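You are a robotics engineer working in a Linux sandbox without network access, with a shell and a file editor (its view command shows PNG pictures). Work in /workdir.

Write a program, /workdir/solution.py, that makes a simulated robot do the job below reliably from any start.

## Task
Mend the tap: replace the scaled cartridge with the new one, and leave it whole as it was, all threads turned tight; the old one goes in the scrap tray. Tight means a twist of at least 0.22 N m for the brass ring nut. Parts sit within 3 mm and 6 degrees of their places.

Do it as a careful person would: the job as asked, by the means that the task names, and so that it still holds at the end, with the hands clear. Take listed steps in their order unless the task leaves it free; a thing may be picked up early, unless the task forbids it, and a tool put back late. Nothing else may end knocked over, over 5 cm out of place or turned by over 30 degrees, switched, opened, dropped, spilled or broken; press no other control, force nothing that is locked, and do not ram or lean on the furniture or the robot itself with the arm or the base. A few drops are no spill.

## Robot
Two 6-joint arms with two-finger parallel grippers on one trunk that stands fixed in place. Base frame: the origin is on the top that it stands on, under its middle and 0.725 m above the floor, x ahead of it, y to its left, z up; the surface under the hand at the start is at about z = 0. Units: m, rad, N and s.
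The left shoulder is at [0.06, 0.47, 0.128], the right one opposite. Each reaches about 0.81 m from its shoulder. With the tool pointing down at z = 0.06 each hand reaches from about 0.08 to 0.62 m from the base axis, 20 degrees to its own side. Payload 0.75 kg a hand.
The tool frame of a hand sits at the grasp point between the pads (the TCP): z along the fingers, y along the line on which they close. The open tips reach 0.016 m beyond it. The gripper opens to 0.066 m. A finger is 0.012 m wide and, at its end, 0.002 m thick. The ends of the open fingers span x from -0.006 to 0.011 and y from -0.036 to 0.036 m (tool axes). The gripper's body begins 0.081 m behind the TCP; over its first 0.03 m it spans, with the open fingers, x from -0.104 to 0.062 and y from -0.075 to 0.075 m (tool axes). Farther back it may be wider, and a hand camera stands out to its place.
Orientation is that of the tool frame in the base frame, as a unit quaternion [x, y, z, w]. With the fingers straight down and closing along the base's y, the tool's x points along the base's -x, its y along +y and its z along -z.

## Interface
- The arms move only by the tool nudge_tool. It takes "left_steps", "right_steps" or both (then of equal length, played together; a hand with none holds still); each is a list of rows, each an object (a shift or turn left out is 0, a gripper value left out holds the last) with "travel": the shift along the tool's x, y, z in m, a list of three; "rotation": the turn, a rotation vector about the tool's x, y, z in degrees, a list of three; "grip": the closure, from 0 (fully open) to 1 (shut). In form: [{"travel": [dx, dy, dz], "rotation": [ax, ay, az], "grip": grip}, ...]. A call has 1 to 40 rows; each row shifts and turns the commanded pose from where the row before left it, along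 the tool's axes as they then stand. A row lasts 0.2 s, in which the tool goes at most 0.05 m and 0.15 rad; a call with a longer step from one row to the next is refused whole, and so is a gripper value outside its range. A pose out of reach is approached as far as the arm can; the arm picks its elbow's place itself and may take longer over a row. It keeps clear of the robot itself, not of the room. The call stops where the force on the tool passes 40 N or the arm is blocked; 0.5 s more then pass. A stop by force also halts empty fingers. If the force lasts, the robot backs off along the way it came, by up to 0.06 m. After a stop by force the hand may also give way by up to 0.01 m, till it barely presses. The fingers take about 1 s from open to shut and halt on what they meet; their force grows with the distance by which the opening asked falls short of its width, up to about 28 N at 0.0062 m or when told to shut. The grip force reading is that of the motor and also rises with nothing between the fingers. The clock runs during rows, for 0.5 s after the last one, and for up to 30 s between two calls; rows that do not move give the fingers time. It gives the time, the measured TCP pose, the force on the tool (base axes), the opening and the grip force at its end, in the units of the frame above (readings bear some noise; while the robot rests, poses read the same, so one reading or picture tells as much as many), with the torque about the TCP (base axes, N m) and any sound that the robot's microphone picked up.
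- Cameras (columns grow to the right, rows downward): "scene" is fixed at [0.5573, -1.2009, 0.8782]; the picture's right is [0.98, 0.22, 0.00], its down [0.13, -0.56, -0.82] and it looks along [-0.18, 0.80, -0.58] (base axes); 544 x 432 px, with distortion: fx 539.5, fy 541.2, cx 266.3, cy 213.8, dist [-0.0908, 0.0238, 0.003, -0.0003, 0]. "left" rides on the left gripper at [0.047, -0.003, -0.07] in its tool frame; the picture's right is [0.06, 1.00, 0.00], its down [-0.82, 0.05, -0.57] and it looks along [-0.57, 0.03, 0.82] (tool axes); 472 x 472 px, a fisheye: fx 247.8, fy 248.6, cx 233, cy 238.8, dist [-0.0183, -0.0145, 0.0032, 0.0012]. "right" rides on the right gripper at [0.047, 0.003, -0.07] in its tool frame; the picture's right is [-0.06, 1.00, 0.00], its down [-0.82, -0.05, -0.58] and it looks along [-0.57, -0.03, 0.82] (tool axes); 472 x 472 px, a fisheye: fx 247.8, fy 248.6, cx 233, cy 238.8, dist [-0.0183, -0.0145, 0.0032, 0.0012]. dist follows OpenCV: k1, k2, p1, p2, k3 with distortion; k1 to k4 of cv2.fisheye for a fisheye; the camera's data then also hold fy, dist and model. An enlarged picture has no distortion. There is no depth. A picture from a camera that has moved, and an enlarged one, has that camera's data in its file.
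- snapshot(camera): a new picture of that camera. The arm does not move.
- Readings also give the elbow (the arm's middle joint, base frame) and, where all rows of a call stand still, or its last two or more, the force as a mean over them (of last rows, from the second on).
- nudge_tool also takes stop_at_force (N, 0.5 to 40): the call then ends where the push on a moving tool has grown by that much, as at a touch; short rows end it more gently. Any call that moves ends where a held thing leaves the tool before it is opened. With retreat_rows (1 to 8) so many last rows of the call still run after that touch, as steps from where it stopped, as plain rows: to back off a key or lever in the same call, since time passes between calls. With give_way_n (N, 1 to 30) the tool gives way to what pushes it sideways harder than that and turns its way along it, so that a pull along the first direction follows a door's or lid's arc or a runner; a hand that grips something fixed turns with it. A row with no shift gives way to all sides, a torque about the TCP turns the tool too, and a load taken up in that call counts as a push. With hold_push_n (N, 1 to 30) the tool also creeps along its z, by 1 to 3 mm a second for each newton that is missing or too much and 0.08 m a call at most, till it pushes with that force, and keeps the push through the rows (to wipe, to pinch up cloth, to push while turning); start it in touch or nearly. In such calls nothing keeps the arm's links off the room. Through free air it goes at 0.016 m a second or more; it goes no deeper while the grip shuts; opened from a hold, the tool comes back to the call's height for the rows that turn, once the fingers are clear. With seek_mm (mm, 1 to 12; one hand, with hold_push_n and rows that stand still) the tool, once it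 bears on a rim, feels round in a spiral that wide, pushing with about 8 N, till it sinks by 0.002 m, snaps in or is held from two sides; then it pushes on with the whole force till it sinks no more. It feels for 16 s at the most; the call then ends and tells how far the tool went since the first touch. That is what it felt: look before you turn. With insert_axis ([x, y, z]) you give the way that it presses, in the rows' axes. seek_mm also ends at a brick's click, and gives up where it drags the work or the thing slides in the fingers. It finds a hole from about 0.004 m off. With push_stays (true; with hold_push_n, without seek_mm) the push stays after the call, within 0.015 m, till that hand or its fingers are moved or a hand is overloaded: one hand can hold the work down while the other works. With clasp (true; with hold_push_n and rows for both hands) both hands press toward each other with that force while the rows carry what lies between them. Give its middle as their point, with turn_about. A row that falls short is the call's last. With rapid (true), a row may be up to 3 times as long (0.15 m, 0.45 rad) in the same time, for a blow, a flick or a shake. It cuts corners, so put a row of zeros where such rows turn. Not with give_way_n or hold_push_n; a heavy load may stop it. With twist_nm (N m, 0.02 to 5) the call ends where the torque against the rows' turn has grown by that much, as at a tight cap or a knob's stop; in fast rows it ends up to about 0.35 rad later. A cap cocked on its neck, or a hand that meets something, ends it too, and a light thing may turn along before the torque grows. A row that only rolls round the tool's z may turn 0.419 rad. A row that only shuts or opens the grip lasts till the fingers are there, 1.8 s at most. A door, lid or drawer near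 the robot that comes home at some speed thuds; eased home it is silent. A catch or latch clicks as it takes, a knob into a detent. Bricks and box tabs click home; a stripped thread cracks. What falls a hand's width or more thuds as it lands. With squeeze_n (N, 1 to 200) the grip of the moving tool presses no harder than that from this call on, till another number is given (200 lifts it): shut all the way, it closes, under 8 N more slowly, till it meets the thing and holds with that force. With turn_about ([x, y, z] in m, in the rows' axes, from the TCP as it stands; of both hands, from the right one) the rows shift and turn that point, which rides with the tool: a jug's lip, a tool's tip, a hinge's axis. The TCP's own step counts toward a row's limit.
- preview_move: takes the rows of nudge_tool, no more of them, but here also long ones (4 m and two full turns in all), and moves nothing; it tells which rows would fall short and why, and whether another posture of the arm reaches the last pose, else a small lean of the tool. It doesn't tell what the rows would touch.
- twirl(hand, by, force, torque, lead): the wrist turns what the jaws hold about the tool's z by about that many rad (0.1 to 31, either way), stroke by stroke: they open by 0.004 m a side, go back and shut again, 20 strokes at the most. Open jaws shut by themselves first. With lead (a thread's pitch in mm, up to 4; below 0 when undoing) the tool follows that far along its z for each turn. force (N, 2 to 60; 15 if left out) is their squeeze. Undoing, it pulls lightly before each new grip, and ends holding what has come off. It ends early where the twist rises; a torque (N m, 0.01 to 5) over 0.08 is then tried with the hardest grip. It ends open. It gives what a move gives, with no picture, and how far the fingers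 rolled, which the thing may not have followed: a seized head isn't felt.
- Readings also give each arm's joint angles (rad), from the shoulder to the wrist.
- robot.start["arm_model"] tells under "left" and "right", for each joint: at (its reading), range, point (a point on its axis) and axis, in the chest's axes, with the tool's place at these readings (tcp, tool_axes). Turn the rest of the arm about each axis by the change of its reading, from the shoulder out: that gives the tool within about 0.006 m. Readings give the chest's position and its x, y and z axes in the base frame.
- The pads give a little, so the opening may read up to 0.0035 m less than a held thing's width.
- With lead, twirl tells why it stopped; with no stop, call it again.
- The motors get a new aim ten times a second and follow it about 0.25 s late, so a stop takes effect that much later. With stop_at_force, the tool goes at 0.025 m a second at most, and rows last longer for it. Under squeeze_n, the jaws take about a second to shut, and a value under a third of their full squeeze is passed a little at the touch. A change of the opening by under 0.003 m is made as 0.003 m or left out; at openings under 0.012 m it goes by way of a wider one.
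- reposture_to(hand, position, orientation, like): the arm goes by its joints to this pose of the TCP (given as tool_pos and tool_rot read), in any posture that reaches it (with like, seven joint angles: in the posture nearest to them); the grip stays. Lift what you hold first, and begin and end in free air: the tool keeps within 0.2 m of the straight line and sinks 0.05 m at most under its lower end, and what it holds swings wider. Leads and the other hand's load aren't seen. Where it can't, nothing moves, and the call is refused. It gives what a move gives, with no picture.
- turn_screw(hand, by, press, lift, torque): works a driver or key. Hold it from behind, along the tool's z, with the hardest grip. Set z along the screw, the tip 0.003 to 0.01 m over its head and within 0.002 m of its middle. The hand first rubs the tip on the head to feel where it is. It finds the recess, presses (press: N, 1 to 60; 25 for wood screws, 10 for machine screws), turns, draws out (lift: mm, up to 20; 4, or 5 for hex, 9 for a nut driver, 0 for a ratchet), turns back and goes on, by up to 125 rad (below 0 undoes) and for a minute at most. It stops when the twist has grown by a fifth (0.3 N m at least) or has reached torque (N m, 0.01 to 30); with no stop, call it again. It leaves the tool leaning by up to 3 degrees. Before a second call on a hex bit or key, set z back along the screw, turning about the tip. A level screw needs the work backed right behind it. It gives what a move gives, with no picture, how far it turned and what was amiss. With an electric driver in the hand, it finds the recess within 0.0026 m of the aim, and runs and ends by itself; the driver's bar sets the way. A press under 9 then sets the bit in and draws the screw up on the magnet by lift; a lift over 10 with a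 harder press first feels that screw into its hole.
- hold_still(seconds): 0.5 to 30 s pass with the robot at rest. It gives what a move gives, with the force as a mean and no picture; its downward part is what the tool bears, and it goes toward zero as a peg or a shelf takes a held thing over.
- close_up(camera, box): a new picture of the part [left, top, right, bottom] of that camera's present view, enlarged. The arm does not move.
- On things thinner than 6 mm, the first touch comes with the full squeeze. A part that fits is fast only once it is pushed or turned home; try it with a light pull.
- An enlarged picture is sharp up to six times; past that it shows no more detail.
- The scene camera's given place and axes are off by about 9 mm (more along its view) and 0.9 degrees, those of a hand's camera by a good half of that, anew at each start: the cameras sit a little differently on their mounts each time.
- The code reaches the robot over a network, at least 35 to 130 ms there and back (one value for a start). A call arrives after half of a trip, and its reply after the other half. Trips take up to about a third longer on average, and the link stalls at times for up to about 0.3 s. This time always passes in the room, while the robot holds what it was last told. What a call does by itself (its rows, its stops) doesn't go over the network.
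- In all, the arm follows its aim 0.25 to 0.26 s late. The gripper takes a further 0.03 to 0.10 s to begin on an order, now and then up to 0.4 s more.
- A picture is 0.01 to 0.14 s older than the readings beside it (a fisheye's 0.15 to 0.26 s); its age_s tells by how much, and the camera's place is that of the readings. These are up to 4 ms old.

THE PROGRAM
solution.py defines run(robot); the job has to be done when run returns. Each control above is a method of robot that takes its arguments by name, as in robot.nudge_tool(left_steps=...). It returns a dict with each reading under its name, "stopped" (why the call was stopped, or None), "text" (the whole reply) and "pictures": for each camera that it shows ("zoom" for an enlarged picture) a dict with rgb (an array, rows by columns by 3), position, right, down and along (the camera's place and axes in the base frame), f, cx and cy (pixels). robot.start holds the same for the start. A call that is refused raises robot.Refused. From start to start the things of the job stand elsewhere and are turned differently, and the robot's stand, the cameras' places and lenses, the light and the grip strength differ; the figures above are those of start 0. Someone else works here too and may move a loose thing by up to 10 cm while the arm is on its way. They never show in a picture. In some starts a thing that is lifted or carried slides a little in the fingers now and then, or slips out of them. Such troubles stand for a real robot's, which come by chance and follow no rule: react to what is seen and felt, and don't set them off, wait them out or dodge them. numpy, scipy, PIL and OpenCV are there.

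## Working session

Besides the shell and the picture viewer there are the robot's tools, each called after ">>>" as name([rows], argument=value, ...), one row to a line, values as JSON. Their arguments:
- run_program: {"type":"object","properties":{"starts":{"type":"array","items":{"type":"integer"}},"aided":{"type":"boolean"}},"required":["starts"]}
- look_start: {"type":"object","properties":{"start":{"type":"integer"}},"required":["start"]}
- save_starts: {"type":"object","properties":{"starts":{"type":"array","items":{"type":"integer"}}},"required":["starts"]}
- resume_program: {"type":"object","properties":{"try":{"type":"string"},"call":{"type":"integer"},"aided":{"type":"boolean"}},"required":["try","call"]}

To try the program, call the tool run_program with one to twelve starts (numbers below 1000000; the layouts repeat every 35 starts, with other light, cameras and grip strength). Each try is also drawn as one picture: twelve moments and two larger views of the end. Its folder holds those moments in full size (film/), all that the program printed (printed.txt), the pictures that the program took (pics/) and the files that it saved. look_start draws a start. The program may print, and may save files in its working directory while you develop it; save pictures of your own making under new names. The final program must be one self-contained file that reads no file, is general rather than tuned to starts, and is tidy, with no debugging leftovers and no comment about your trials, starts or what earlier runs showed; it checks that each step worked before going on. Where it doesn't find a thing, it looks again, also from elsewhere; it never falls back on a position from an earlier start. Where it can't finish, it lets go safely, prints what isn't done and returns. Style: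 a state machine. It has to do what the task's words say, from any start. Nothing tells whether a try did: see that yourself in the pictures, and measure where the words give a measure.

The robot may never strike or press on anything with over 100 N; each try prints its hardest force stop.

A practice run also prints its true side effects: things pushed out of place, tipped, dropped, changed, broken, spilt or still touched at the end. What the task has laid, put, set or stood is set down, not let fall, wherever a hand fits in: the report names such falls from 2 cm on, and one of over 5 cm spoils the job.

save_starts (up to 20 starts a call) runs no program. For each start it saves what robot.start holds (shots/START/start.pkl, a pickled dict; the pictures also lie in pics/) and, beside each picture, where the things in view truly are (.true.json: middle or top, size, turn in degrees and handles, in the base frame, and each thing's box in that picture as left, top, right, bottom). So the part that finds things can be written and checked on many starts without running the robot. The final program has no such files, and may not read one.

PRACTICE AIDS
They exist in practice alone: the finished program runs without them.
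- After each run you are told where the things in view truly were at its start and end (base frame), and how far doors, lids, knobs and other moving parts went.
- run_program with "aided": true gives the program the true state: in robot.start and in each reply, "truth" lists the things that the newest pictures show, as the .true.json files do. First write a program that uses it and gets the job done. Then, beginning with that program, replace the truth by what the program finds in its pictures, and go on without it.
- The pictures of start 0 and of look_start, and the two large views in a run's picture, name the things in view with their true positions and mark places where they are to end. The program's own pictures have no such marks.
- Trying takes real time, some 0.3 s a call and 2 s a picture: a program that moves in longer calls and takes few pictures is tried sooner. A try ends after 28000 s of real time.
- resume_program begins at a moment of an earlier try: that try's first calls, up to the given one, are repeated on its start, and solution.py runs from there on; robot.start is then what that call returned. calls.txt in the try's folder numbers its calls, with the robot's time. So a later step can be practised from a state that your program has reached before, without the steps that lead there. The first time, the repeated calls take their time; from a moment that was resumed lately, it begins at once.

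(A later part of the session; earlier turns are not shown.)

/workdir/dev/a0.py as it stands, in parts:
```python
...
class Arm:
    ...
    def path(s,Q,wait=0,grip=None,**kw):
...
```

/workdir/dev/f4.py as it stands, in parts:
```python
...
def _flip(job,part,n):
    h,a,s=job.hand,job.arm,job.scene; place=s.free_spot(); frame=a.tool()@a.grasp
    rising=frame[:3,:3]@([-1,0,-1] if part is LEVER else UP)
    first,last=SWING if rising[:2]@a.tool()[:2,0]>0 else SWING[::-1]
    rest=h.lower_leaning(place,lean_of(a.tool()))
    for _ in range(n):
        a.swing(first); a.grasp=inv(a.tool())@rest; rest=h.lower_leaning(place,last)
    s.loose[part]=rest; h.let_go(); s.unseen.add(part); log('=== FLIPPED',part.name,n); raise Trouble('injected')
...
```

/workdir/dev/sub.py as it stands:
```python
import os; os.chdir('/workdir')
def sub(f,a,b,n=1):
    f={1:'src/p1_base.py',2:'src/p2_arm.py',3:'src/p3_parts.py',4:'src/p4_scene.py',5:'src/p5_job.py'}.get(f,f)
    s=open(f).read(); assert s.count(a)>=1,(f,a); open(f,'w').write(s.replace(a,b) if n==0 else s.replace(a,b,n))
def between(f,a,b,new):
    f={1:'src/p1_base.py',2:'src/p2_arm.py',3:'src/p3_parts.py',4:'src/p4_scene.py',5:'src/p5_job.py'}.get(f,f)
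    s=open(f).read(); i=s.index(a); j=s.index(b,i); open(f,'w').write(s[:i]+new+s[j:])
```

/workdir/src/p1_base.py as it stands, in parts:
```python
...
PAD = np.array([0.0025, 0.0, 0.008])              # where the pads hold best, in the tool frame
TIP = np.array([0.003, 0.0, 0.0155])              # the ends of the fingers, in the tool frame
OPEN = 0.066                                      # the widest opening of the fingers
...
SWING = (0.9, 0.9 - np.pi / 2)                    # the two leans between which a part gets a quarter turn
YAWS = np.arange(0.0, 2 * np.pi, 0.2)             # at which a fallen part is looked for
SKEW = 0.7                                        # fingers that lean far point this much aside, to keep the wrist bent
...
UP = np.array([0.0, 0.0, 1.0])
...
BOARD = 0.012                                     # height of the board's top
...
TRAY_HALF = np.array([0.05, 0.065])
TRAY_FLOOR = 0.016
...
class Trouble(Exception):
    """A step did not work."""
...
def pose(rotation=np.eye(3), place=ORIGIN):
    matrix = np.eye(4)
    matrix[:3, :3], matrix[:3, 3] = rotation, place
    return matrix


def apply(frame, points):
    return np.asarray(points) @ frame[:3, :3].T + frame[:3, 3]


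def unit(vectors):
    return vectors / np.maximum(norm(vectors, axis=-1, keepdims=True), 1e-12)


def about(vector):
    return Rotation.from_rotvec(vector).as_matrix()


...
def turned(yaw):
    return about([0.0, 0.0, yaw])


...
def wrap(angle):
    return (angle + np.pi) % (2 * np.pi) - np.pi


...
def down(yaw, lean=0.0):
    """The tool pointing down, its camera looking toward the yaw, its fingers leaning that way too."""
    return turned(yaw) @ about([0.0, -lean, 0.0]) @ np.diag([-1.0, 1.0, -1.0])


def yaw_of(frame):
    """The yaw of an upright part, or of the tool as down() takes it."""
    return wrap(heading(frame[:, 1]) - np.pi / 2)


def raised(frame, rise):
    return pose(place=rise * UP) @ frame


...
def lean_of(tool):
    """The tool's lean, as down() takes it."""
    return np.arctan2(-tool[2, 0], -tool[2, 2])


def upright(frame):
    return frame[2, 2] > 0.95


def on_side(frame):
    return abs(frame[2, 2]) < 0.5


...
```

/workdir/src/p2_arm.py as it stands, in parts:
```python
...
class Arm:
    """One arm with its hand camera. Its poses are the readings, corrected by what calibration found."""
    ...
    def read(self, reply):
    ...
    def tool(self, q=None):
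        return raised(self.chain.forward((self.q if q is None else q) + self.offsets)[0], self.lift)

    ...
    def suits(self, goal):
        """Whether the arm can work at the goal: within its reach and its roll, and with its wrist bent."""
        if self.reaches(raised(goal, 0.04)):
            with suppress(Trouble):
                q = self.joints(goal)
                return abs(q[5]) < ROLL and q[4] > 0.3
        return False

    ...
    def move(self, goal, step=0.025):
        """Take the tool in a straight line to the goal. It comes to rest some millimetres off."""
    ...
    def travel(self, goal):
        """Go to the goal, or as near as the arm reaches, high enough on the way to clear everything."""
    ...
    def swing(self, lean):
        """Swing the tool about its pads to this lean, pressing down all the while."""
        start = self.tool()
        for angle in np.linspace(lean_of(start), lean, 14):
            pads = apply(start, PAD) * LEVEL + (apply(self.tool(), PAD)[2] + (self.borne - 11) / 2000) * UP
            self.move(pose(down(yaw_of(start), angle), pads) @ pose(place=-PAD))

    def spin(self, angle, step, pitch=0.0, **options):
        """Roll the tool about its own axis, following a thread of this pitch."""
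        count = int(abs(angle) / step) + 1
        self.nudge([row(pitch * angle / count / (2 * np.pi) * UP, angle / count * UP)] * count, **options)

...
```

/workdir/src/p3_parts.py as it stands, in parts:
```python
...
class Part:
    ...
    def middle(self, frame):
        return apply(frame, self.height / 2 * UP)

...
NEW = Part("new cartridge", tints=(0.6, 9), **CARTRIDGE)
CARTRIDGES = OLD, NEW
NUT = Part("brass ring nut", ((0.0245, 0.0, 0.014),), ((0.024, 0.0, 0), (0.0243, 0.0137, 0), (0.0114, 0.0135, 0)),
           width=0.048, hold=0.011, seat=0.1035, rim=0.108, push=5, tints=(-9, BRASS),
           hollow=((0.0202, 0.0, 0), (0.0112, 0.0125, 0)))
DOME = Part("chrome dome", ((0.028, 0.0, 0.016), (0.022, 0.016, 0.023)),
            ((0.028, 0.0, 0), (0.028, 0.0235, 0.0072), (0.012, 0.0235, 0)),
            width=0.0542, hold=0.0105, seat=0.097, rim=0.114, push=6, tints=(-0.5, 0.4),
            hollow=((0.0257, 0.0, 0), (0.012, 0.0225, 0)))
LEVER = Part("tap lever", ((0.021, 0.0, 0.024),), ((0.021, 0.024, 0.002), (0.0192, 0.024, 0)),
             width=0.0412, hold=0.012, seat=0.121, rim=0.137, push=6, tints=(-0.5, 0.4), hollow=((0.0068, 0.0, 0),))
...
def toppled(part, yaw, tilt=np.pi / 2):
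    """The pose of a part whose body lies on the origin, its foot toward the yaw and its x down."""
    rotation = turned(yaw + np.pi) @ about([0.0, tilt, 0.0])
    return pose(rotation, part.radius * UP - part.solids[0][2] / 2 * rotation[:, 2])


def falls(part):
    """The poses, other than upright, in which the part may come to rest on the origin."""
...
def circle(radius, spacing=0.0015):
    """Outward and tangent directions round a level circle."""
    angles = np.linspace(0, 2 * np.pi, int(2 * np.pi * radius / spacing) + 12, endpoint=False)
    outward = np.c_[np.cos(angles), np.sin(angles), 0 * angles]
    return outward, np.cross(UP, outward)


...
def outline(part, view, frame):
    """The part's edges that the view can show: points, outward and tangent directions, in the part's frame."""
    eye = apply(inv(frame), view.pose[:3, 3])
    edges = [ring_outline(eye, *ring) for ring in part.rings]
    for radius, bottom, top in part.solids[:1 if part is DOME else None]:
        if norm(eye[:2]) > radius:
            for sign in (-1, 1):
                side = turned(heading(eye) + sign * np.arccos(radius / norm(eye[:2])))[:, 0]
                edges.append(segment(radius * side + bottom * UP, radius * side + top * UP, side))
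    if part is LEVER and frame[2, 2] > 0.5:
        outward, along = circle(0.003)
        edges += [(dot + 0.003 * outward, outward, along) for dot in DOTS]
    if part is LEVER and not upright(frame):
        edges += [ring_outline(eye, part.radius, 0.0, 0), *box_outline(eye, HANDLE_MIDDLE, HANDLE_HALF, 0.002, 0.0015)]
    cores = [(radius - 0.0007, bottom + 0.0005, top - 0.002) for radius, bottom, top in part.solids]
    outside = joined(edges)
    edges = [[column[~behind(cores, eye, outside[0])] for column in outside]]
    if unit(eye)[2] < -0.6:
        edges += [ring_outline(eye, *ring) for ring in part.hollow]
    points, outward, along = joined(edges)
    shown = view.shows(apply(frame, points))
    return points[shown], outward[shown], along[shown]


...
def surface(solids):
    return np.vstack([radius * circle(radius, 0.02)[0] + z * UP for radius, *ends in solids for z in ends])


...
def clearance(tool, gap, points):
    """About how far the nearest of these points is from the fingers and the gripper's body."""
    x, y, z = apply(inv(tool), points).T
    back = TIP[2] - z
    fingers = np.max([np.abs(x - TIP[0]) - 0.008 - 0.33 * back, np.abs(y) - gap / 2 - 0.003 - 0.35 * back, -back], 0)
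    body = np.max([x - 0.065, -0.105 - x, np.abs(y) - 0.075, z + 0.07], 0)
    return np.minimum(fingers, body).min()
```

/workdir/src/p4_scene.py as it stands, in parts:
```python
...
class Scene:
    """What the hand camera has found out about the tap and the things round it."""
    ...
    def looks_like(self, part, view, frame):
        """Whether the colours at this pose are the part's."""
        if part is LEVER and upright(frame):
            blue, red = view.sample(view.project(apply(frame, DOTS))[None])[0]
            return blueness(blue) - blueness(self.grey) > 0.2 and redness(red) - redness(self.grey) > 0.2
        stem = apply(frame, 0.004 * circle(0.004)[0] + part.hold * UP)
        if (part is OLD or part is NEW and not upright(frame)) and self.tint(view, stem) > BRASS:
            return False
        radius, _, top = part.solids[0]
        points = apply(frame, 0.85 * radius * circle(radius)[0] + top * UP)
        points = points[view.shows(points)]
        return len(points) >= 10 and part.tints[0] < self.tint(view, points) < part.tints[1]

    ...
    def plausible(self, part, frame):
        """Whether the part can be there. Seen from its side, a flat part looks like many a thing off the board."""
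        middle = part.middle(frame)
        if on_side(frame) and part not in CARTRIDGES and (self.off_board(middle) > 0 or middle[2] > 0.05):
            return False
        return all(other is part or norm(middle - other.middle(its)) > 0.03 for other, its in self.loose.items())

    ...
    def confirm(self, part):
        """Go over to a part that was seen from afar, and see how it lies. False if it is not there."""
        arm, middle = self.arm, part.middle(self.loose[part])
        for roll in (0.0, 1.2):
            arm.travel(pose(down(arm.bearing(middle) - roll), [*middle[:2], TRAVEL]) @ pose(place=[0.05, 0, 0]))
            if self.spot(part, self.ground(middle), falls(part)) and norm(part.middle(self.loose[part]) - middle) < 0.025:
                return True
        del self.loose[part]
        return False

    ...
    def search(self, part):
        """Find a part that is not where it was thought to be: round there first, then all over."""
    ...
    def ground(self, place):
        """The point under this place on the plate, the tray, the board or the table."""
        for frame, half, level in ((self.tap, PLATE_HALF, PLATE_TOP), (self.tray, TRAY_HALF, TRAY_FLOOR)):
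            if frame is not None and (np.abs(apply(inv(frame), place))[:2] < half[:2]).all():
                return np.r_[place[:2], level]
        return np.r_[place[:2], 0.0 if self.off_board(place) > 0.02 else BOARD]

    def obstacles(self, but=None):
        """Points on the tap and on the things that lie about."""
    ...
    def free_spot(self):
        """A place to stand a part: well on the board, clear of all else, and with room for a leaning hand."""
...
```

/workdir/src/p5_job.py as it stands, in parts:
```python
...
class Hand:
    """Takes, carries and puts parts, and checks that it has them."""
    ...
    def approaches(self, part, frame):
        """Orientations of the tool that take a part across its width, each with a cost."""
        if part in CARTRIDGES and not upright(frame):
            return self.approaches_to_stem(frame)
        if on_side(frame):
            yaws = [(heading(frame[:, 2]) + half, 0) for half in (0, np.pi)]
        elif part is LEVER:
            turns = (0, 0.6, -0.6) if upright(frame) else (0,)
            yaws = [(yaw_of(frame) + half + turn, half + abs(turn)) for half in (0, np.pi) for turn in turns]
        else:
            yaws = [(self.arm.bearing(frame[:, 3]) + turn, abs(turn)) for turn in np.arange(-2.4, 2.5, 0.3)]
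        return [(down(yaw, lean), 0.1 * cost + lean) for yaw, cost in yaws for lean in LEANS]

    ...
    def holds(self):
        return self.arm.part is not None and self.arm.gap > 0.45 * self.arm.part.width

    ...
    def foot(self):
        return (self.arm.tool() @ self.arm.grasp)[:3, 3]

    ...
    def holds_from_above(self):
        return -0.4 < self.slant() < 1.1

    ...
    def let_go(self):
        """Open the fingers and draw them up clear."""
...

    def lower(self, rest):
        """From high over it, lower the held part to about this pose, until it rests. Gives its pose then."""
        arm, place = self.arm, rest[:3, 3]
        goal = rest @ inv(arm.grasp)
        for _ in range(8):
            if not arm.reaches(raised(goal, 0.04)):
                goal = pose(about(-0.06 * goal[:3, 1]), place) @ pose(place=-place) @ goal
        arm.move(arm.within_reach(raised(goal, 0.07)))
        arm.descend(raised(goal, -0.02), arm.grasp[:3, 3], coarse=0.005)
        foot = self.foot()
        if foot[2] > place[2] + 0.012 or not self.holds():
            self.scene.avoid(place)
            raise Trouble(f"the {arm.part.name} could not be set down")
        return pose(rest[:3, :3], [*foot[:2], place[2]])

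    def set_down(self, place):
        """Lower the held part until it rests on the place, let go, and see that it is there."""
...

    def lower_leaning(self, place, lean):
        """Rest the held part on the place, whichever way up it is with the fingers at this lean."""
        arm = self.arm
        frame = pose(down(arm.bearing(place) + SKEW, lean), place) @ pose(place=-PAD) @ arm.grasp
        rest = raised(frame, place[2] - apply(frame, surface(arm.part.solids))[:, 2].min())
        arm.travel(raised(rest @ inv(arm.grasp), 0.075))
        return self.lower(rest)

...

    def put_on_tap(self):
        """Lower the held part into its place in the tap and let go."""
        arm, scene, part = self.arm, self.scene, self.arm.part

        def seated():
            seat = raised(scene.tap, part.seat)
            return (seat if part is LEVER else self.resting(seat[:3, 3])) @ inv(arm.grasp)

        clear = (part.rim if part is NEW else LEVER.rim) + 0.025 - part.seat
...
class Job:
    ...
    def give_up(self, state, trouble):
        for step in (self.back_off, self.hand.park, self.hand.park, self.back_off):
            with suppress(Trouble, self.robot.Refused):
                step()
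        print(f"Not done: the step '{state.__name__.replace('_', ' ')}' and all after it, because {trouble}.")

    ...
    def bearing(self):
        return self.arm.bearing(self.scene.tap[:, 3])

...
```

```bash
cd /workdir && python - <<'E'
import sys; sys.path.insert(0,'dev')
from sub import *
between(2,"    def swing(self, lean):","    def spin(",'''    def swing(self, lean):
        """Swing the fingers round the held part to this lean. It is pressed and dragged on the board to stay level."""
        start, first = self.tool(), lean_of(self.tool())
        for angle in np.linspace(first, lean, 14):
            pads = apply(start, PAD) + 0.015 * (angle - first) * turned(yaw_of(start))[:, 0]
            pads[2] = apply(self.tool(), PAD)[2] + (self.borne - 13) / 2000
            self.move(pose(down(yaw_of(start), angle), pads) @ pose(place=-PAD))
        self.grasp = pose((inv(self.tool()) @ start)[:3, :3], PAD) @ pose(place=-PAD) @ self.grasp

''')
between(3,"def falls(part):","\n\ndef circle(",'''def falls(part):
    """The poses, other than upright, in which the part is looked for when it has fallen on the origin."""
    upturned = pose(about([np.pi, 0.0, 0.0]), part.height * UP)
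    if part is LEVER:
        return [pose(turned(yaw)) @ upturned for yaw in YAWS]
    return [toppled(part, yaw) for yaw in YAWS] * (part is not DOME) + [upturned] * (part not in CARTRIDGES)
''')
E
cat dev/off.py; python - <<'E'
import json,glob
print(open('/workdir/shots/0/pics/'+[f for f in __import__('os').listdir('/workdir/shots/0/pics') if 'scene.true' in f][0]).read()[:1800])
E
```

```text
exec(open('/workdir/src/p1_base.py').read()); exec(open('/workdir/src/p3_parts.py').read())
import pickle,json,types
np.set_printoptions(precision=2,suppress=True,linewidth=200)
def mk(pic,cam,tool,gap): return View(pic,types.SimpleNamespace(q=None,part=None,grasp=None,gap=gap,tool=lambda:tool,mount=inv(tool)@cam))
def draw(v,part,F,size=400,txt=''):
    h,w=v.rgb.shape[:2]; k=size/max(h,w); im=np.zeros((size,size,3),np.uint8); r=cv2.resize(v.rgb.astype(np.uint8)[...,::-1],None,fx=k,fy=k,interpolation=cv2.INTER_CUBIC); im[:r.shape[0],:r.shape[1]]=r[:size,:size]
    if F is not None:
        for u in (v.project(apply(F,outline(part,v,F)[0]))+.5)*k-.5: cv2.circle(im,(int(u[0]*16),int(u[1]*16)),12,(255,0,255),-1,cv2.LINE_AA,4)
    cv2.putText(im,txt,(2,14),0,.45,(0,0,0),3); cv2.putText(im,txt,(2,14),0,.45,(0,255,255),1); return im
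def sheet(ims,n,f='/workdir/pics/a.png'):
    ims=list(ims)
    while len(ims)%n: ims.append(0*ims[0])
    cv2.imwrite(f,np.vstack([np.hstack(ims[i:i+n]) for i in range(0,len(ims),n)]))
import glob
PARTS={x.name:x for x in (OLD,NEW,NUT,DOME,LEVER)}
def views(pat,part=None,kinds=('locate','hand')):
    for f in sorted(glob.glob(f'/workdir/runs/{pat}/views.pkl')):
        for d in pickle.load(open(f,'rb')):
            if d['kind'] in kinds and (part is None or d['part']==part.name):
                p=dict(d['pic']); p['rgb']=cv2.imdecode(p['rgb'],1); d['id']=f.split('/')[-2].replace('_start','/')+':%d'%d['n']
                d['v']=mk(p,d['tool']@d['mount'],d['tool'],d['gap']); F=d.get('res')
                d['F']=None if F is None else d['tool']@F if d['kind']=='hand' else F
                if d['guess'] is not None: d['G']=d['tool']@d['guess'] if d['kind']=='hand' else d['guess']
                yield d
{"time_s": 0.0, "things": [{"name": "mixer tap body", "centre": [0.397, -0.315, 0.06], "size": [0.14, 0.183, 0.095], "yaw": -90.0, "tilt": 0, "foot_top_z": [0.012, 0.107], "box": [237, 268, 321, 326]}, {"name": "new cartridge", "centre": [0.294, -0.113, 0.044], "size": [0.035, 0.035, 0.063], "yaw": 10.0, "tilt": 0, "foot_top_z": [0.012, 0.075], "box": [247, 218, 259, 243]}, {"name": "chrome dome", "centre": [0.429, -0.316, 0.109], "size": [0.056, 0.056, 0.023], "yaw": -90.0, "tilt": 0, "foot_top_z": [0.097, 0.12], "box": [278, 260, 304, 281]}, {"name": "tap lever", "centre": [0.402, -0.315, 0.133], "size": [0.042, 0.096, 0.024], "yaw": -90.0, "tilt": 0, "foot_top_z": [0.121, 0.145], "box": [257, 248, 302, 270]}, {"name": "scrap tray", "top": [0.122, -0.102, 0.016], "size": [0.094, 0.124], "yaw": -46.0}, {"name": "utility room door lever", "centre": [0.416, 0.479, 0.296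], "handles": [[0.38, 0.554, 0.297]], "moves": "turns", "axis": [-0.73, 0.68, 0.0], "pivot": [0.374, 0.464, 0.295], "now": -0.0, "shut_open": [0.0, 40.0], "box": [327, 63, 369, 74]}, {"name": "plumbing board", "centre": [0.331, -0.248, 0.006], "size": [0.68, 0.3, 0.012], "yaw": -46.0, "tilt": 0, "foot_top_z": [0.0, 0.012], "box": [146, 192, 399, 410]}, {"name": "utility room door", "centre": [0.613, 0.69, 0.274], "handles": [[0.369, 0.545, 0.253]], "moves": "turns", "axis": [0.0, 0.0, -1.0], "pivot": [0.862, 0.993, 0.275], "now": 88.0, "shut_open": [0.0, 100.0], "box": [300, -16, 485, 253]}, {"name": "scrap tray", "centre": [0.122, -0.102, 0.025], "size": [0.1, 0.13, 0.025], "yaw": -46.0, "tilt": 0, "foot_top_z": [0.012, 0.037], "box": [163, 205, 221, 244]}, {"name": "tap leaflet", "centre": [0.541, -0.052, 0.133], "size": [0.42, 0.193, 0.265], "yaw": -45.0, "tilt": 0, "foot_top_z": [0.0, 0.265], "box": [2
```

```bash
cd /workdir && python - <<'E'
import sys; sys.path.insert(0,'dev')
from sub import *
between(4,"    def free_spot(self):","        return self.spots[np.argmin",'''    def free_spot(self, swing=False):
        """A place to stand a part: well on the board, clear of all else, and with room for a leaning hand.

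        A hand that is to swing there needs room beyond the place too."""
        points, spots, shoulder = self.obstacles(), self.spots[:, :2], self.arm.shoulder[:2]
        clear = cKDTree(points[:, :2]).query(spots)[0]
        backward = unit(shoulder - spots) @ turned(SKEW)[:2, :2].T
        way = cKDTree(points[points[:, 2] > 0.05, :2]).query(spots + 0.11 * backward)[0]
        from_tap, from_shoulder = norm(spots - self.tap[:2, 3], axis=1), norm(spots - shoulder, axis=1)
        lacks = np.maximum([3 * (0.055 - self.room), 2 * (0.08 - clear), 0.11 - way, 0.16 - from_tap,
                            np.abs(from_shoulder - 0.35) - 0.12], 0).sum(0)
        if swing:
            outside, nearest = cKDTree(spots).query(spots - 0.12 * backward)
            lacks += 2 * np.maximum(0.08 + outside - np.minimum(self.room, clear)[nearest], 0)
''')
E
cat > dev/t7.py <<'E'
import pickle,json,glob,types,sys
for k in '1_base 2_arm 3_parts 4_scene'.split(): exec(open(f'/workdir/src/p{k}.py').read())
np.set_printoptions(precision=0,suppress=True,linewidth=200)
for s in range(35):
    st=pickle.load(open(f'/workdir/shots/{s}/start.pkl','rb')); st.setdefault('stopped',None)
    T={}
    for f in glob.glob(f'/workdir/shots/{s}/pics/*.true.json'):
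        for t in json.load(open(f))['things']:
            if 'centre' in t: T[t['name']]=t
    if not all(k in T for k in ('chrome dome','scrap tray','new cartridge','plumbing board','tap leaflet')): print(s,'missing'); continue
    arm=Arm(types.SimpleNamespace(start=st),'right'); sc=Scene(arm)
    F=lambda n,z,d=0: pose(turned(np.radians(T[n]['yaw']+d)),[*T[n]['centre'][:2],z])
    sc.tap=F('chrome dome',0,90); sc.tray=F('scrap tray',TRAY_FLOOR); sc.loose[NEW]=F('new cartridge',BOARD); B=F('plumbing board',BOARD)
    g=np.array(list(product(np.arange(-.34,.34,.004),np.arange(-.15,.15,.004),[0]))); P=apply(B,g)
    room=np.minimum(np.minimum(.34-abs(g[:,0]),.15-abs(g[:,1])),cKDTree(sc.obstacles()[:,:2]).query(P[:,:2])[0])
    room[(np.abs(apply(inv(sc.tray),P))[:,:2]<TRAY_HALF).all(1)]=0
    sc.spots,sc.room=P[room>.01],room[room>.01]
    L=apply(F('tap leaflet',0),np.array(list(product(np.linspace(-.21,.21,30),(-.096,.096),np.linspace(0,.26,10)))))
    out=[]
    for parked in (None,LEVER,DOME):
        if parked: p=sc.free_spot(); sc.loose[parked]=pose(turned(arm.bearing(p)),p)
        p=sc.free_spot(True); tools=[pose(down(arm.bearing(p)+SKEW,l),p+.01*UP)@pose(place=-PAD) for l in np.linspace(*SWING,7)]
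        out.append('%4.0f %4.0f %d'%(1000*min(clearance(t,OPEN,sc.obstacles()) for t in tools),1000*min(clearance(t,OPEN,L) for t in tools),all(map(arm.suits,tools))))
    print(s,' | '.join(out))
E
python dev/t7.py | paste - - 
```

```text
0    6  -80 1 |  -12  -50 1 |  -12  -50 1	1 missing
2 missing	3 missing
4 missing	5  -12  -75 1 |  -12  -75 1 |  -17  -88 1
6 missing	7 missing
8   20  -43 1 |    2  -68 1 |   -4  -37 1	9 missing
10 missing	11    8  -61 1 |   19  -79 1 |   19  -79 1
12    6  -83 1 |    6  -83 1 |   -4 -108 1	13 missing
14    2  -84 1 |    2  -84 1 |   -0 -104 1	15    0  -58 1 |   19  -19 1 |   13   35 1
16 missing	17    4  -81 1 |    4  -81 1 |   -3   -9 0
18 missing	19 missing
20 missing	21  -15  -84 1 |  -15  -84 1 |  -34  104 1
22 missing	23 missing
24    5  -66 1 |    5  -66 1 |   -6  -71 1	25 missing
26   11  -69 1 |  -24  -46 1 |  -24  -46 1	27    6  -63 1 |    6  -63 1 |   -9  -32 0
28   18  -58 1 |   -5  -86 1 |   -5  -86 1	29 missing
30 missing	31 missing
32   -1  -82 1 |   -1  -82 1 |   -6  -94 1	33 missing
34  -10  -88 1 |  -10  -88 1 |  -16  -91 1	
```

```bash
cd /workdir && python - <<'E'
import sys; sys.path.insert(0,'dev')
from sub import *
s=open('src/p4_scene.py').read()
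i=s.index("    def free_spot(self, swing=False):")
s=s[:i]+'''    def free_spot(self):
        """A place to stand a part: well on the board, clear of all else, and with room for a leaning hand."""
        points, spots, shoulder = self.obstacles(), self.spots[:, :2], self.arm.shoulder[:2]
        clear = cKDTree(points[:, :2]).query(spots)[0]
        backward = unit(shoulder - spots) @ turned(SKEW)[:2, :2].T
        way = cKDTree(points[points[:, 2] > 0.05, :2]).query(spots + 0.11 * backward)[0]
        from_tap, from_shoulder = norm(spots - self.tap[:2, 3], axis=1), norm(spots - shoulder, axis=1)
        lacks = np.maximum([3 * (0.055 - self.room), 2 * (0.08 - clear), 0.11 - way, 0.16 - from_tap,
                            np.abs(from_shoulder - 0.35) - 0.12], 0).sum(0)
        return self.spots[np.argmin(10 * lacks + from_tap + 0.3 * from_shoulder)]

    def swing_spot(self):
        """A place on the board, and a yaw along which the hand has the most room to swing to both sides of it."""
        arm, spots, points = self.arm, self.spots, self.obstacles()
        room = np.minimum(self.room, cKDTree(points[:, :2]).query(spots[:, :2])[0])
        ways = 0.12 * np.c_[np.cos(YAWS), np.sin(YAWS), 0 * YAWS]
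        outside, nearest = cKDTree(spots).query([spots[::7, None] + share * ways for share in (-0.7, 0, 1)])
        least = (room[nearest] - outside).min(0)
        for spot, yaw in zip(*np.unravel_index(np.argsort(-least, None)[:2000], least.shape)):
            place, yaw = spots[::7][spot], YAWS[yaw]
            tools = [pose(down(yaw, lean), place) @ pose(place=-TIP) for lean in np.linspace(*SWING, 5)]
            if all(arm.suits(tool) and clearance(tool, OPEN, points) > 0.005 for tool in tools):
                return place, yaw
        raise Trouble("there is no room to turn a part over")
'''
open('src/p4_scene.py','w').write(s)
s=open('dev/t7.py').read()
s=s.replace("    if not all(k in T for k in ('chrome dome','scrap tray','new cartridge','plumbing board','tap leaflet')): print(s,'missing'); continue","    if not all(k in T for k in ('chrome dome','scrap tray','new cartridge','plumbing board')): print(s,'missing'); continue")
s=s.replace("L=apply(F('tap leaflet',0),np.array(list(product(np.linspace(-.21,.21,30),(-.096,.096),np.linspace(0,.26,10)))))","")
s=s[:s.index("        p=sc.free_spot(True)")]+'''        import time; t0=time.time()
        try: p,yaw=sc.swing_spot()
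        except Trouble: out.append('none'); continue
        e=apply(inv(B),[p+k*turned(yaw)[:,0] for k in (-.12,.15)])
        out.append('%4.0f %4.1f %.1fs'%(1000*min(.15-abs(e[:,1]).max(),.34-abs(e[:,0]).max()),wrap(yaw-arm.bearing(p)),time.time()-t0))
    print(s,' | '.join(out))
'''
open('dev/t7.py','w').write(s)
E
python dev/t7.py | paste - - 
```

```text
0   14  2.8 0.3s |   14  2.8 0.3s |   14  2.8 0.3s	1 missing
2 missing	3   40  1.5 0.2s |   40  1.5 0.1s |   24 -1.8 0.2s
4 missing	5   15  2.6 0.2s | none | none
6 missing	7 missing
8   35  2.0 0.1s |   14 -0.3 0.9s |   14 -0.3 0.4s	9 missing
10 missing	11   59  1.4 0.1s |   59  1.4 0.1s |   54 -1.4 0.1s
12   34  2.0 0.1s |   12 -0.4 0.2s |   12 -0.5 0.1s	13 missing
14   34  2.2 0.1s |   23  0.5 0.4s |  -11 -0.2 2.2s	15   20  1.2 0.3s |   20  1.2 0.1s |   12  1.0 0.1s
16 missing	17   15  0.4 0.2s |   15  0.4 0.1s |   10 -2.0 0.2s
18 missing	19   11 -2.8 0.3s |   10 -2.3 0.4s |   11 -0.4 0.3s
20   34 -1.8 0.1s |   34  1.3 0.2s |    4  1.0 0.5s	21   24 -0.4 0.1s |   14  2.6 0.1s | none
22   35  1.4 0.4s |   35  1.4 0.2s |   13  1.0 0.1s	23 missing
24   17  1.1 0.3s |   17  1.1 0.4s |    8  0.8 0.3s	25 missing
26   13  0.3 0.5s |   21 -2.0 1.8s |   21 -2.0 1.6s	27   50 -2.7 0.1s |   50 -2.7 0.1s |   26 -2.2 0.1s
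28   42  1.8 0.2s |   12  2.5 0.2s |   12  2.5 0.2s	29 missing
30 missing	31 missing
32   12  2.3 0.6s |   27  0.9 2.1s |   27  0.9 1.2s	33 missing
34    8 -0.5 0.2s | none | none	
```

```bash
cd /workdir && sed -i "s/        try: p,yaw=sc.swing_spot()/        keep=sc.loose.pop(NEW)\n        try: p,yaw=sc.swing_spot()/; s/        except Trouble: out.append('none'); continue/        except Trouble: out.append('none'); continue\n        finally: sc.loose[NEW]=keep/" dev/t7.py && python dev/t7.py | grep -v missing | paste - - 
```

```text
0   14  2.8 0.3s |   14  2.8 0.3s |   14  2.8 0.2s	3   40  1.5 0.2s |   40  1.5 0.1s |   24 -1.8 0.1s
5   15  2.6 0.1s | none | none	8   35  2.0 0.1s |   14 -0.3 0.8s |   14 -0.3 0.4s
11   59  1.4 0.1s |   59  1.4 0.1s |   54 -1.4 0.1s	12   34  2.0 0.1s |   12 -0.4 0.2s |   12 -0.5 0.1s
14   34  2.2 0.1s |   23  0.5 0.4s |  -11 -0.2 2.4s	15   20  1.2 0.4s |   20  1.2 0.1s |   12  1.0 0.1s
17   15  0.4 0.2s |   15  0.4 0.1s |   17 -2.0 0.2s	19   11 -2.8 0.3s |   10 -2.3 0.4s |   11 -0.4 0.4s
20   34 -1.8 0.1s |   34  1.3 0.2s |   43 -1.3 0.1s	21   24 -0.4 0.1s |   14  2.6 0.1s | none
22   35  1.4 0.3s |   35  1.4 0.1s |   13  1.0 0.1s	24   17  1.1 0.3s |   17  1.1 0.3s |    8  0.8 0.2s
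26   48 -2.0 0.1s |   48 -2.0 0.1s |   48 -2.0 0.1s	27   50 -2.7 0.1s |   50 -2.7 0.1s |   26 -2.2 0.1s
28   42  1.8 0.1s |   12  2.5 0.2s |   12  2.5 0.1s	32   12  2.3 0.4s |   27  0.9 2.0s |   27  0.9 1.1s
34    8 -0.5 0.2s | none | none	
```

```bash
cd /workdir && python - <<'E'
s=open('src/p4_scene.py').read()
i=s.index("    def swing_spot(self):")
s=s[:i]+'''    def swing_spot(self):
        """A place on the board, and a yaw along which the hand has room to swing to both sides of it."""
        points, places = self.obstacles(), self.spots[self.room > 0.035][::23]
        room = np.minimum(self.room, cKDTree(points[:, :2]).query(self.spots[:, :2])[0])
        ways = 0.12 * np.c_[np.cos(YAWS), np.sin(YAWS), 0 * YAWS]
        outside, nearest = cKDTree(self.spots).query([places[:, None] + share * ways for share in (-0.7, 0, 1)])
        for index in np.argsort((outside - room[nearest]).max(0), None):
            place, yaw = places[index // len(YAWS)], YAWS[index % len(YAWS)]
            tools = (pose(down(yaw, lean), place) @ pose(place=-TIP) for lean in np.linspace(*SWING, 5))
            if all(clearance(tool, OPEN, points) > 0.005 and self.arm.suits(tool) for tool in tools):
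                return place, yaw
        raise Trouble("there is no room to turn a part over")
'''
open('src/p4_scene.py','w').write(s)
s=open('dev/t7.py').read()
s=s.replace("min(.15-abs(e[:,1]).max(),.34-abs(e[:,0]).max())","(.15+np.sign(inv(B)[1,3])*e[:,1]).min()").replace("'%4.0f %4.1f %.1fs'%(","'%3.0f %4.0f %4.1f %.1fs'%(1000*cKDTree(sc.obstacles()[:,:2]).query(p[:2])[0],")
open('dev/t7.py','w').write(s)
E
python dev/t7.py | grep -v missing | paste - - 
```

```text
0  69   18  2.8 0.0s |  69   18  2.8 0.0s |  69   18  2.8 0.0s	3 164   58  1.5 0.0s | 137   58  1.5 0.0s |  72   36  1.4 0.0s
5  72   36 -1.3 0.0s | 102    5  0.4 0.4s |  54   -9  0.7 0.3s	8 122   30 -1.1 0.0s | 131    6 -0.3 0.1s |  87    6 -0.3 0.1s
11 133   53 -1.7 0.0s | 102   53 -1.7 0.0s |  77   35  1.3 0.0s	12 114   35  2.0 0.0s | 106   18 -0.5 0.0s |  89   18 -0.5 0.0s
14 134   38  2.2 0.0s | 111   27  0.3 0.2s |  77    3  1.0 0.9s	15 164   37  1.2 0.1s | 119   37  1.2 0.0s |  59   13 -2.3 0.0s
17  82   22  0.5 0.0s |  82   22  0.5 0.0s |  73   42 -2.1 0.1s	19  68   25  0.3 0.0s |  91   19 -0.4 0.0s |  91   19 -0.4 0.0s
20 128   32 -2.0 0.0s |  86   32 -2.0 0.0s |  85   18  0.9 0.0s	21 108   26 -1.1 0.0s | 117  -37  0.5 2.0s | none
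22 162   48  1.4 0.1s | 117   48  1.4 0.0s |  70   25  0.4 0.0s	24  78   28 -2.1 0.0s |  78   28 -2.1 0.0s |  52   38  0.8 0.2s
26  78   16 -2.2 0.0s |  82   44 -2.0 0.0s |  82   44 -2.0 0.0s	27  98   62  0.4 0.0s |  88   62  0.4 0.0s |  65   39  1.0 0.1s
28 142   52  1.8 0.0s |  84   19 -0.5 0.1s |  84   19 -0.5 0.1s	32 130   20  2.3 0.0s | 121   -8 -2.8 0.7s |  80  -17  0.8 0.9s
34  92   14 -0.5 0.0s |  71    8  0.5 0.3s |  64  -21  1.3 0.5s	
```

```bash
cd /workdir && python - <<'E'
import sys; sys.path.insert(0,'dev')
from sub import *
sub(4,'''        for index in np.argsort((outside - room[nearest]).max(0), None):
''','''        lacks = (outside - room[nearest]).max(0).ravel()
        for index in np.argsort(lacks)[:(lacks < 0.02).sum()]:
''')
sub(3,'''    if part is LEVER and frame[2, 2] > 0.5:''','''    if part is LEVER and upright(frame):''')
sub(3,'''    if part is LEVER and not upright(frame):
        edges += [ring''','''    elif part is LEVER:
        edges += [ring''')
sub(4,"Seen from its side, a flat part looks like many a thing off the board.","Seen from its side, the nut looks like many a thing off the board.")
sub(4,"if on_side(frame) and part not in CARTRIDGES and (","if part is NUT and on_side(frame) and (")
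sub(4,'''            if self.spot(part, self.ground(middle), falls(part)) and norm(part.middle(self.loose[part]) - middle) < 0.025:
''','''            seen = self.spot(part, self.ground(middle), falls(part))
            if seen and norm(part.middle(self.loose[part]) - middle) < 0.025:
''')
sub(5,"    def lower(self, rest):","    def lower(self, rest, slack=0.012):")
sub(5,"if foot[2] > place[2] + 0.012 or","if foot[2] > place[2] + slack or")
between(5,"    def lower_leaning(","    def put_on_tap(",'''    def lower_leaning(self, place, yaw, lean):
        """Rest the held part on the place, whichever way up it is with the fingers at this yaw and lean."""
        arm = self.arm
        frame = pose(down(yaw, lean), place) @ pose(place=-PAD) @ arm.grasp
        rest = raised(frame, place[2] - apply(frame, surface(arm.part.solids))[:, 2].min())
        arm.travel(raised(rest @ inv(arm.grasp), 0.075))
        return self.lower(rest, slack=0.03)

    def turn_over(self):
        """Right the held nut, dome or lever by quarter turns, and leave it on the board.

        For each one it is pressed on the board while the fingers swing round it, then lifted and swung back.
        The lever's handle goes over the top."""
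        arm, scene, part = self.arm, self.scene, self.arm.part
        frame, (place, yaw) = arm.tool() @ arm.grasp, scene.swing_spot()
        rising = -frame[:2, 0] if part is LEVER else frame[:2, 2]
        first, last = SWING if rising @ arm.tool()[:2, 0] > 0 else SWING[::-1]
        rest = self.lower_leaning(place, yaw, lean_of(arm.tool()))
        for _ in range(1 - round(frame[2, 2])):
            arm.swing(first)
            rest = self.lower_leaning(place, yaw, last)
        scene.loose[part] = rest
        self.let_go()
        scene.search(part)

    def park(self):
        """Put the held part, if any, on a free place of the board."""
        if self.arm.part is None:
            return
        if self.arm.part in CARTRIDGES or self.holds_from_above():
            self.set_down(self.scene.free_spot())
        else:
            self.turn_over()

    def lay_down(self):
        """Leave the held part, if any, on the board as it lies in the fingers."""
        if self.holds():
            place = self.scene.free_spot()
            self.lower_leaning(place, self.arm.bearing(place), 0.0)
            self.let_go()

''')
sub(5,"(self.back_off, self.hand.park, self.hand.park, self.back_off)","(self.back_off, self.hand.park, self.hand.lay_down, self.back_off)")
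s=open('dev/f4.py').read()
s=s.replace("place=s.free_spot();","place,yaw=s.swing_spot();").replace("h.lower_leaning(place,","h.lower_leaning(place,yaw,").replace(" a.grasp=inv(a.tool())@rest;","")
s+='''_app=Hand.approaches
Hand.approaches=lambda self,part,frame: [(R,c) for R,c in _app(self,part,frame) if part is not LEVER or abs(np.sin(yaw_of(R)-yaw_of(frame)))<.1]
'''
open('dev/f4.py','w').write(s)
E
tools/mk dev/f4.py
```

```text
(no output)
```

>>> run_program(starts=[0,9,34,12], aided=true)

```text
start 0: the program ran to its end; ended at 2278 s after 1484 calls; force stops 0; side effects: none; picture: runs/034_start0/film.png
truly, at the start (base frame, m): mixer tap body middle [0.397, -0.315, 0.06], turned -90.0 degrees; new cartridge middle [0.294, -0.113, 0.044], turned 10.0 degrees; chrome dome middle [0.429, -0.316, 0.109], turned -90.0 degrees; tap lever middle [0.402, -0.315, 0.133], turned -90.0 degrees; scrap tray top [0.122, -0.102, 0.016], turned -46.0 degrees; utility room door lever middle [0.416, 0.479, 0.296], turned to -0.0 degrees (shut 0.0, open 40.0); plumbing board middle [0.331, -0.248, 0.006], turned -46.0 degrees; utility room door middle [0.613, 0.69, 0.274], turned to 88.0 degrees (shut 0.0, open 100.0); scrap tray middle [0.122, -0.102, 0.025], turned -46.0 degrees; tap leaflet middle [0.541, -0.052, 0.133], turned -45.0 degrees
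truly, at the end (base frame, m): mixer tap body middle [0.396, -0.316, 0.06], turned -90.0 degrees; new cartridge middle [0.293, -0.113, 0.044], turned 10.0 degrees; brass ring nut middle [0.227, -0.272, 0.019], turned 165.0 degrees; chrome dome middle [0.52, -0.456, 0.024], turned -108.0 degrees; tap lever middle [0.395, -0.475, 0.024], turned -91.0 degrees; scaled cartridge middle [0.427, -0.316, 0.106], turned -90.0 degrees; plumbing board middle [0.33, -0.248, 0.006], turned -46.0 degrees; utility room door lever middle [0.416, 0.479, 0.296], turned to -0.0 degrees (shut 0.0, open 40.0); scrap tray middle [0.121, -0.102, 0.025], turned -46.0 degrees; utility room door middle [0.613, 0.69, 0.274], turned to 88.0 degrees (shut 0.0, open 100.0); tap leaflet middle [0.541, -0.052, 0.133], turned -45.0 degrees
truly, parts that move: utility room door lever turns from 0 (shut) to 40 (open) degrees: -0 at the start, -0 to -0 on the way, -0 at the end; utility room door turns from 0 (shut) to 100 (open) degrees: 88 at the start, 88 to 88 on the way, 88 at the end
The tap is mended, and the scaled cartridge is in the scrap tray.

start 9: the program ran to its end; ended at 1002 s after 633 calls; force stops 0; side effects: none; picture: runs/034_start9/film.png
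truly, at the start (base frame, m): mixer tap body middle [0.253, -0.25, 0.06], turned -103.0 degrees; new cartridge middle [0.297, -0.114, 0.044], turned -52.0 degrees; chrome dome middle [0.284, -0.257, 0.109], turned -103.0 degrees; tap lever middle [0.258, -0.251, 0.133], turned -103.0 degrees; scrap tray top [0.261, 0.066, 0.016], turned -88.0 degrees; plumbing board middle [0.32, -0.182, 0.006], turned -88.0 degrees; tap leaflet middle [0.595, -0.15, 0.133], turned -90.0 degrees
truly, at the end (base frame, m): mixer tap body middle [0.253, -0.25, 0.06], turned -103.0 degrees; new cartridge middle [0.297, -0.114, 0.044], turned -52.0 degrees; chrome dome middle [0.284, -0.257, 0.109], turned -103.0 degrees; tap lever middle [0.341, -0.339, 0.046], turned 151.0 degrees; scaled cartridge middle [0.284, -0.257, 0.105], turned -103.0 degrees; scrap tray top [0.261, 0.066, 0.016], turned -88.0 degrees; plumbing board middle [0.32, -0.182, 0.006], turned -88.0 degrees; tap leaflet middle [0.595, -0.15, 0.133], turned -90.0 degrees
Not done: the step 'take lever off' and all after it, because the tap lever was not found.

start 34: the program ran to its end; ended at 1618 s after 1064 calls; force stops 0; side effects: none; picture: runs/034_start34/film.png
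truly, at the start (base frame, m): mixer tap body middle [0.261, -0.147, 0.06], turned -116.0 degrees; new cartridge middle [0.354, 0.043, 0.044], turned -168.0 degrees; chrome dome middle [0.289, -0.161, 0.109], turned -116.0 degrees; tap lever middle [0.265, -0.149, 0.133], turned -116.0 degrees; scrap tray top [0.236, 0.108, 0.016], turned -20.0 degrees; plumbing board middle [0.302, -0.053, 0.006], turned -87.0 degrees; tap leaflet middle [0.597, -0.028, 0.133], turned -92.0 degrees; scrap tray middle [0.236, 0.108, 0.025], turned -20.0 degrees
truly, at the end (base frame, m): mixer tap body middle [0.261, -0.148, 0.06], turned -116.0 degrees; new cartridge middle [0.353, 0.042, 0.044], turned -168.0 degrees; brass ring nut middle [0.406, -0.256, 0.019], turned -164.0 degrees; chrome dome middle [0.33, -0.33, 0.024], turned -139.0 degrees; tap lever middle [0.209, -0.333, 0.024], turned -48.0 degrees; scaled cartridge middle [0.289, -0.162, 0.106], turned -116.0 degrees; scrap tray top [0.236, 0.107, 0.016], turned -20.0 degrees; plumbing board middle [0.302, -0.053, 0.006], turned -87.0 degrees; tap leaflet middle [0.597, -0.028, 0.133], turned -92.0 degrees; scrap tray middle [0.236, 0.107, 0.025], turned -20.0 degrees
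The tap is mended, and the scaled cartridge is in the scrap tray.

start 12: the program ran to its end; ended at 1038 s after 630 calls; force stops 0; side effects: none; picture: runs/034_start12/film.png
truly, at the start (base frame, m): mixer tap body middle [0.329, -0.095, 0.06], turned -71.0 degrees; new cartridge middle [0.379, 0.077, 0.044], turned -97.0 degrees; chrome dome middle [0.359, -0.084, 0.109], turned -71.0 degrees; tap lever middle [0.333, -0.093, 0.133], turned -71.0 degrees; scrap tray top [0.235, 0.097, 0.016], turned -114.0 degrees; scrap tray middle [0.235, 0.097, 0.025], turned -114.0 degrees; plumbing board middle [0.307, -0.076, 0.006], turned -88.0 degrees; tap leaflet middle [0.591, -0.031, 0.133], turned -93.0 degrees
truly, at the end (base frame, m): mixer tap body middle [0.328, -0.095, 0.06], turned -71.0 degrees; new cartridge middle [0.379, 0.077, 0.044], turned -97.0 degrees; chrome dome middle [0.358, -0.084, 0.109], turned -71.0 degrees; tap lever middle [0.36, -0.245, 0.029], turned -121.0 degrees; scaled cartridge middle [0.358, -0.084, 0.105], turned -71.0 degrees; scrap tray top [0.234, 0.097, 0.016], turned -114.0 degrees; tap leaflet middle [0.591, -0.031, 0.133], turned -93.0 degrees; plumbing board middle [0.307, -0.076, 0.006], turned -88.0 degrees
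Not done: the step 'take lever off' and all after it, because the tap lever was not found.
```

```bash
cd /workdir; for s in 0 34; do echo == $s; tools/lc 034 $s | grep -E "swing|TROUBLE|===" | grep -v injected | sed 's/true //; s/=== //' | cut -c1-62 | paste - - ; done; for s in 9 12; do echo == $s; tools/lc 034 $s 100 | head -22; done
```

```text
== 0
126 HELD LEVER 	160 swing 0.9 fz 7.4 14.7 side 4 gap 0.0413 tilt 5 
194 swing 0.9 fz 4.8 14.4 side 6 gap 0.039 tilt 88 	218 FLIPPED LEVER 2 
309 swing -0.67 fz 9.5 13.8 side 7 gap 0.0407 tilt 180 	344 swing -0.67 fz 5.5 15.6 side 8 gap 0.04 tilt 88 
398 TROUBLE the fingers did not get the LEVER gap 0.0 	422 TROUBLE the LEVER was not where it had been gap 0.066 
448 HELD LEVER 	552 HELD DOME 
586 swing 0.9 fz 7.3 15.1 side 4 gap 0.0535 tilt 8 	620 swing 0.9 fz 5.3 14.3 side 7 gap 0.0532 tilt 90 
643 FLIPPED DOME 2 	709 swing 0.9 fz 9.0 14.5 side 4 gap 0.0532 tilt 178 
744 swing 0.9 fz 7.0 16.0 side 8 gap 0.0507 tilt 84 	795 HELD DOME 
953 HELD NUT 	987 swing 0.9 fz 8.8 14.8 side 4 gap 0.0473 tilt 5 
1022 swing 0.9 fz 6.8 14.5 side 14 gap 0.047 tilt 131 	1044 FLIPPED NUT 2 
1087 TROUBLE the fingers met something over the NUT gap 0.0657	1108 TROUBLE the NUT was not where it had been gap 0.066 
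1169 swing -0.67 fz 9.4 17.6 side 4 gap 0.0486 tilt 174 	1203 swing -0.67 fz 5.6 13.7 side 6 gap 0.0471 tilt 85 
1270 HELD NUT 	1304 swing -0.67 fz 7.8 16.0 side 6 gap 0.0474 tilt 5 
1329 FLIPPED NUT 1 	1404 swing -0.67 fz 8.0 14.4 side 6 gap 0.0469 tilt 75 
1459 HELD NUT 	
== 34
114 HELD LEVER 	148 swing 0.9 fz 5.7 14.8 side 5 gap 0.0412 tilt 3 
182 swing 0.9 fz 7.3 17.3 side 7 gap 0.0398 tilt 38 	203 FLIPPED LEVER 2 
273 swing -0.67 fz 4.8 18.0 side 7 gap 0.0412 tilt 180 	307 swing -0.67 fz 4.3 22.1 side 8 gap 0.0389 tilt 135 
358 HELD LEVER 	462 HELD DOME 
496 swing 0.9 fz 8.8 14.5 side 5 gap 0.0529 tilt 8 	530 swing 0.9 fz 5.7 13.8 side 7 gap 0.0532 tilt 9 
550 FLIPPED DOME 2 	622 swing 0.9 fz 8.9 13.4 side 7 gap 0.0532 tilt 180 
656 swing 0.9 fz 7.1 14.1 side 5 gap 0.0529 tilt 83 	731 HELD DOME 
893 HELD NUT 	893 TROUBLE there is no room to turn a part over gap 0.0473 
963 HELD NUT 	963 TROUBLE there is no room to turn a part over gap 0.0473 
1036 HELD NUT 	
== 9
113 hand LEVER [2.8 0.3 19.3] d [0.5 0.3 0.] [-0. 0.8 -1.4] 0.95 0.0413 err [0. 0.3 0.2] tilt 2/1 
113 === HELD LEVER 
132 touch tip [115.7 -74. 11.] fz 9.05 
147 swing 0.9 fz 8.6 16.0 side 5 gap 0.0408 true tilt 5 
166 touch tip [120.5 -64.6 34.1] fz 11.31 
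181 swing 0.9 fz 4.3 13.5 side 8 gap 0.04 true tilt 1 
199 touch tip [114.9 -75.9 41.7] fz 7.27 
203 === FLIPPED LEVER 2 
203 TROUBLE injected gap 0.066 
(15x) 235 locate LEVER None 0.21 TRUE at [74.4 -66.6 46.] tilt 90 
238 locate LEVER [242.4 -13.1 23.9] yaw 17.0 0.51 err [202.9 13. -33.8] tilt 177/90 
240 locate LEVER [269.6 26. 0.] yaw -63.3 0.52 err [205.5 69.9 -34.] tilt 0/90 
(30x) 299 locate LEVER None 0.23 TRUE at [74.4 -66.6 46.] tilt 90 
299 TROUBLE the LEVER was not found gap 0.066 
(36x) 379 locate LEVER None 0.27 TRUE at [74. -66.4 46.] tilt 90 
379 TROUBLE the LEVER was not found gap 0.066 
(37x) 460 locate LEVER None 0.17 TRUE at [74.2 -66.5 46.] tilt 90 
460 TROUBLE the LEVER was not found gap 0.066 
(40x) 544 locate LEVER None 0.15 TRUE at [74.2 -66.6 46.] tilt 90 
544 TROUBLE the LEVER was not found gap 0.066 
(39x) 627 locate LEVER None 0.33 TRUE at [74.1 -66.5 46.] tilt 90 
627 TROUBLE the LEVER was not found gap 0.066 
== 12
114 hand LEVER [3.9 0.2 20.2] d [2.1 0.2 0.1] [0. 1.3 -0.1] 0.79 0.0412 err [-0. 1.3 -0.] tilt 3/1 
114 === HELD LEVER 
133 touch tip [-98.2 -194.4 11.] fz 9.19 
148 swing 0.9 fz 9.4 16.4 side 6 gap 0.041 true tilt 1 
168 touch tip [-91.1 -200.9 30.5] fz 15.42 
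183 swing 0.9 fz 6.8 17.0 side 8 gap 0.0399 true tilt 8 
202 touch tip [-100.6 -191.7 36.2] fz 8.37 
206 === FLIPPED LEVER 2 
206 TROUBLE injected gap 0.0659 
(49x) 302 locate LEVER None 0.31 TRUE at [-51. -152.9 29.] tilt 90 
302 TROUBLE the LEVER was not found gap 0.0659 
(37x) 383 locate LEVER None 0.3 TRUE at [-51. -153.1 29.] tilt 90 
383 TROUBLE the LEVER was not found gap 0.0659 
(36x) 463 locate LEVER None 0.27 TRUE at [-51.1 -152.9 29.] tilt 90 
463 TROUBLE the LEVER was not found gap 0.0659 
(38x) 545 locate LEVER None 0.26 TRUE at [-51. -153.1 29.] tilt 90 
545 TROUBLE the LEVER was not found gap 0.0659 
(35x) 624 locate LEVER None 0.26 TRUE at [-51. -153.2 29.] tilt 90 
624 TROUBLE the LEVER was not found gap 0.0659 
630 end cpu 253 drag [2.3 2.7 3.2] 
```

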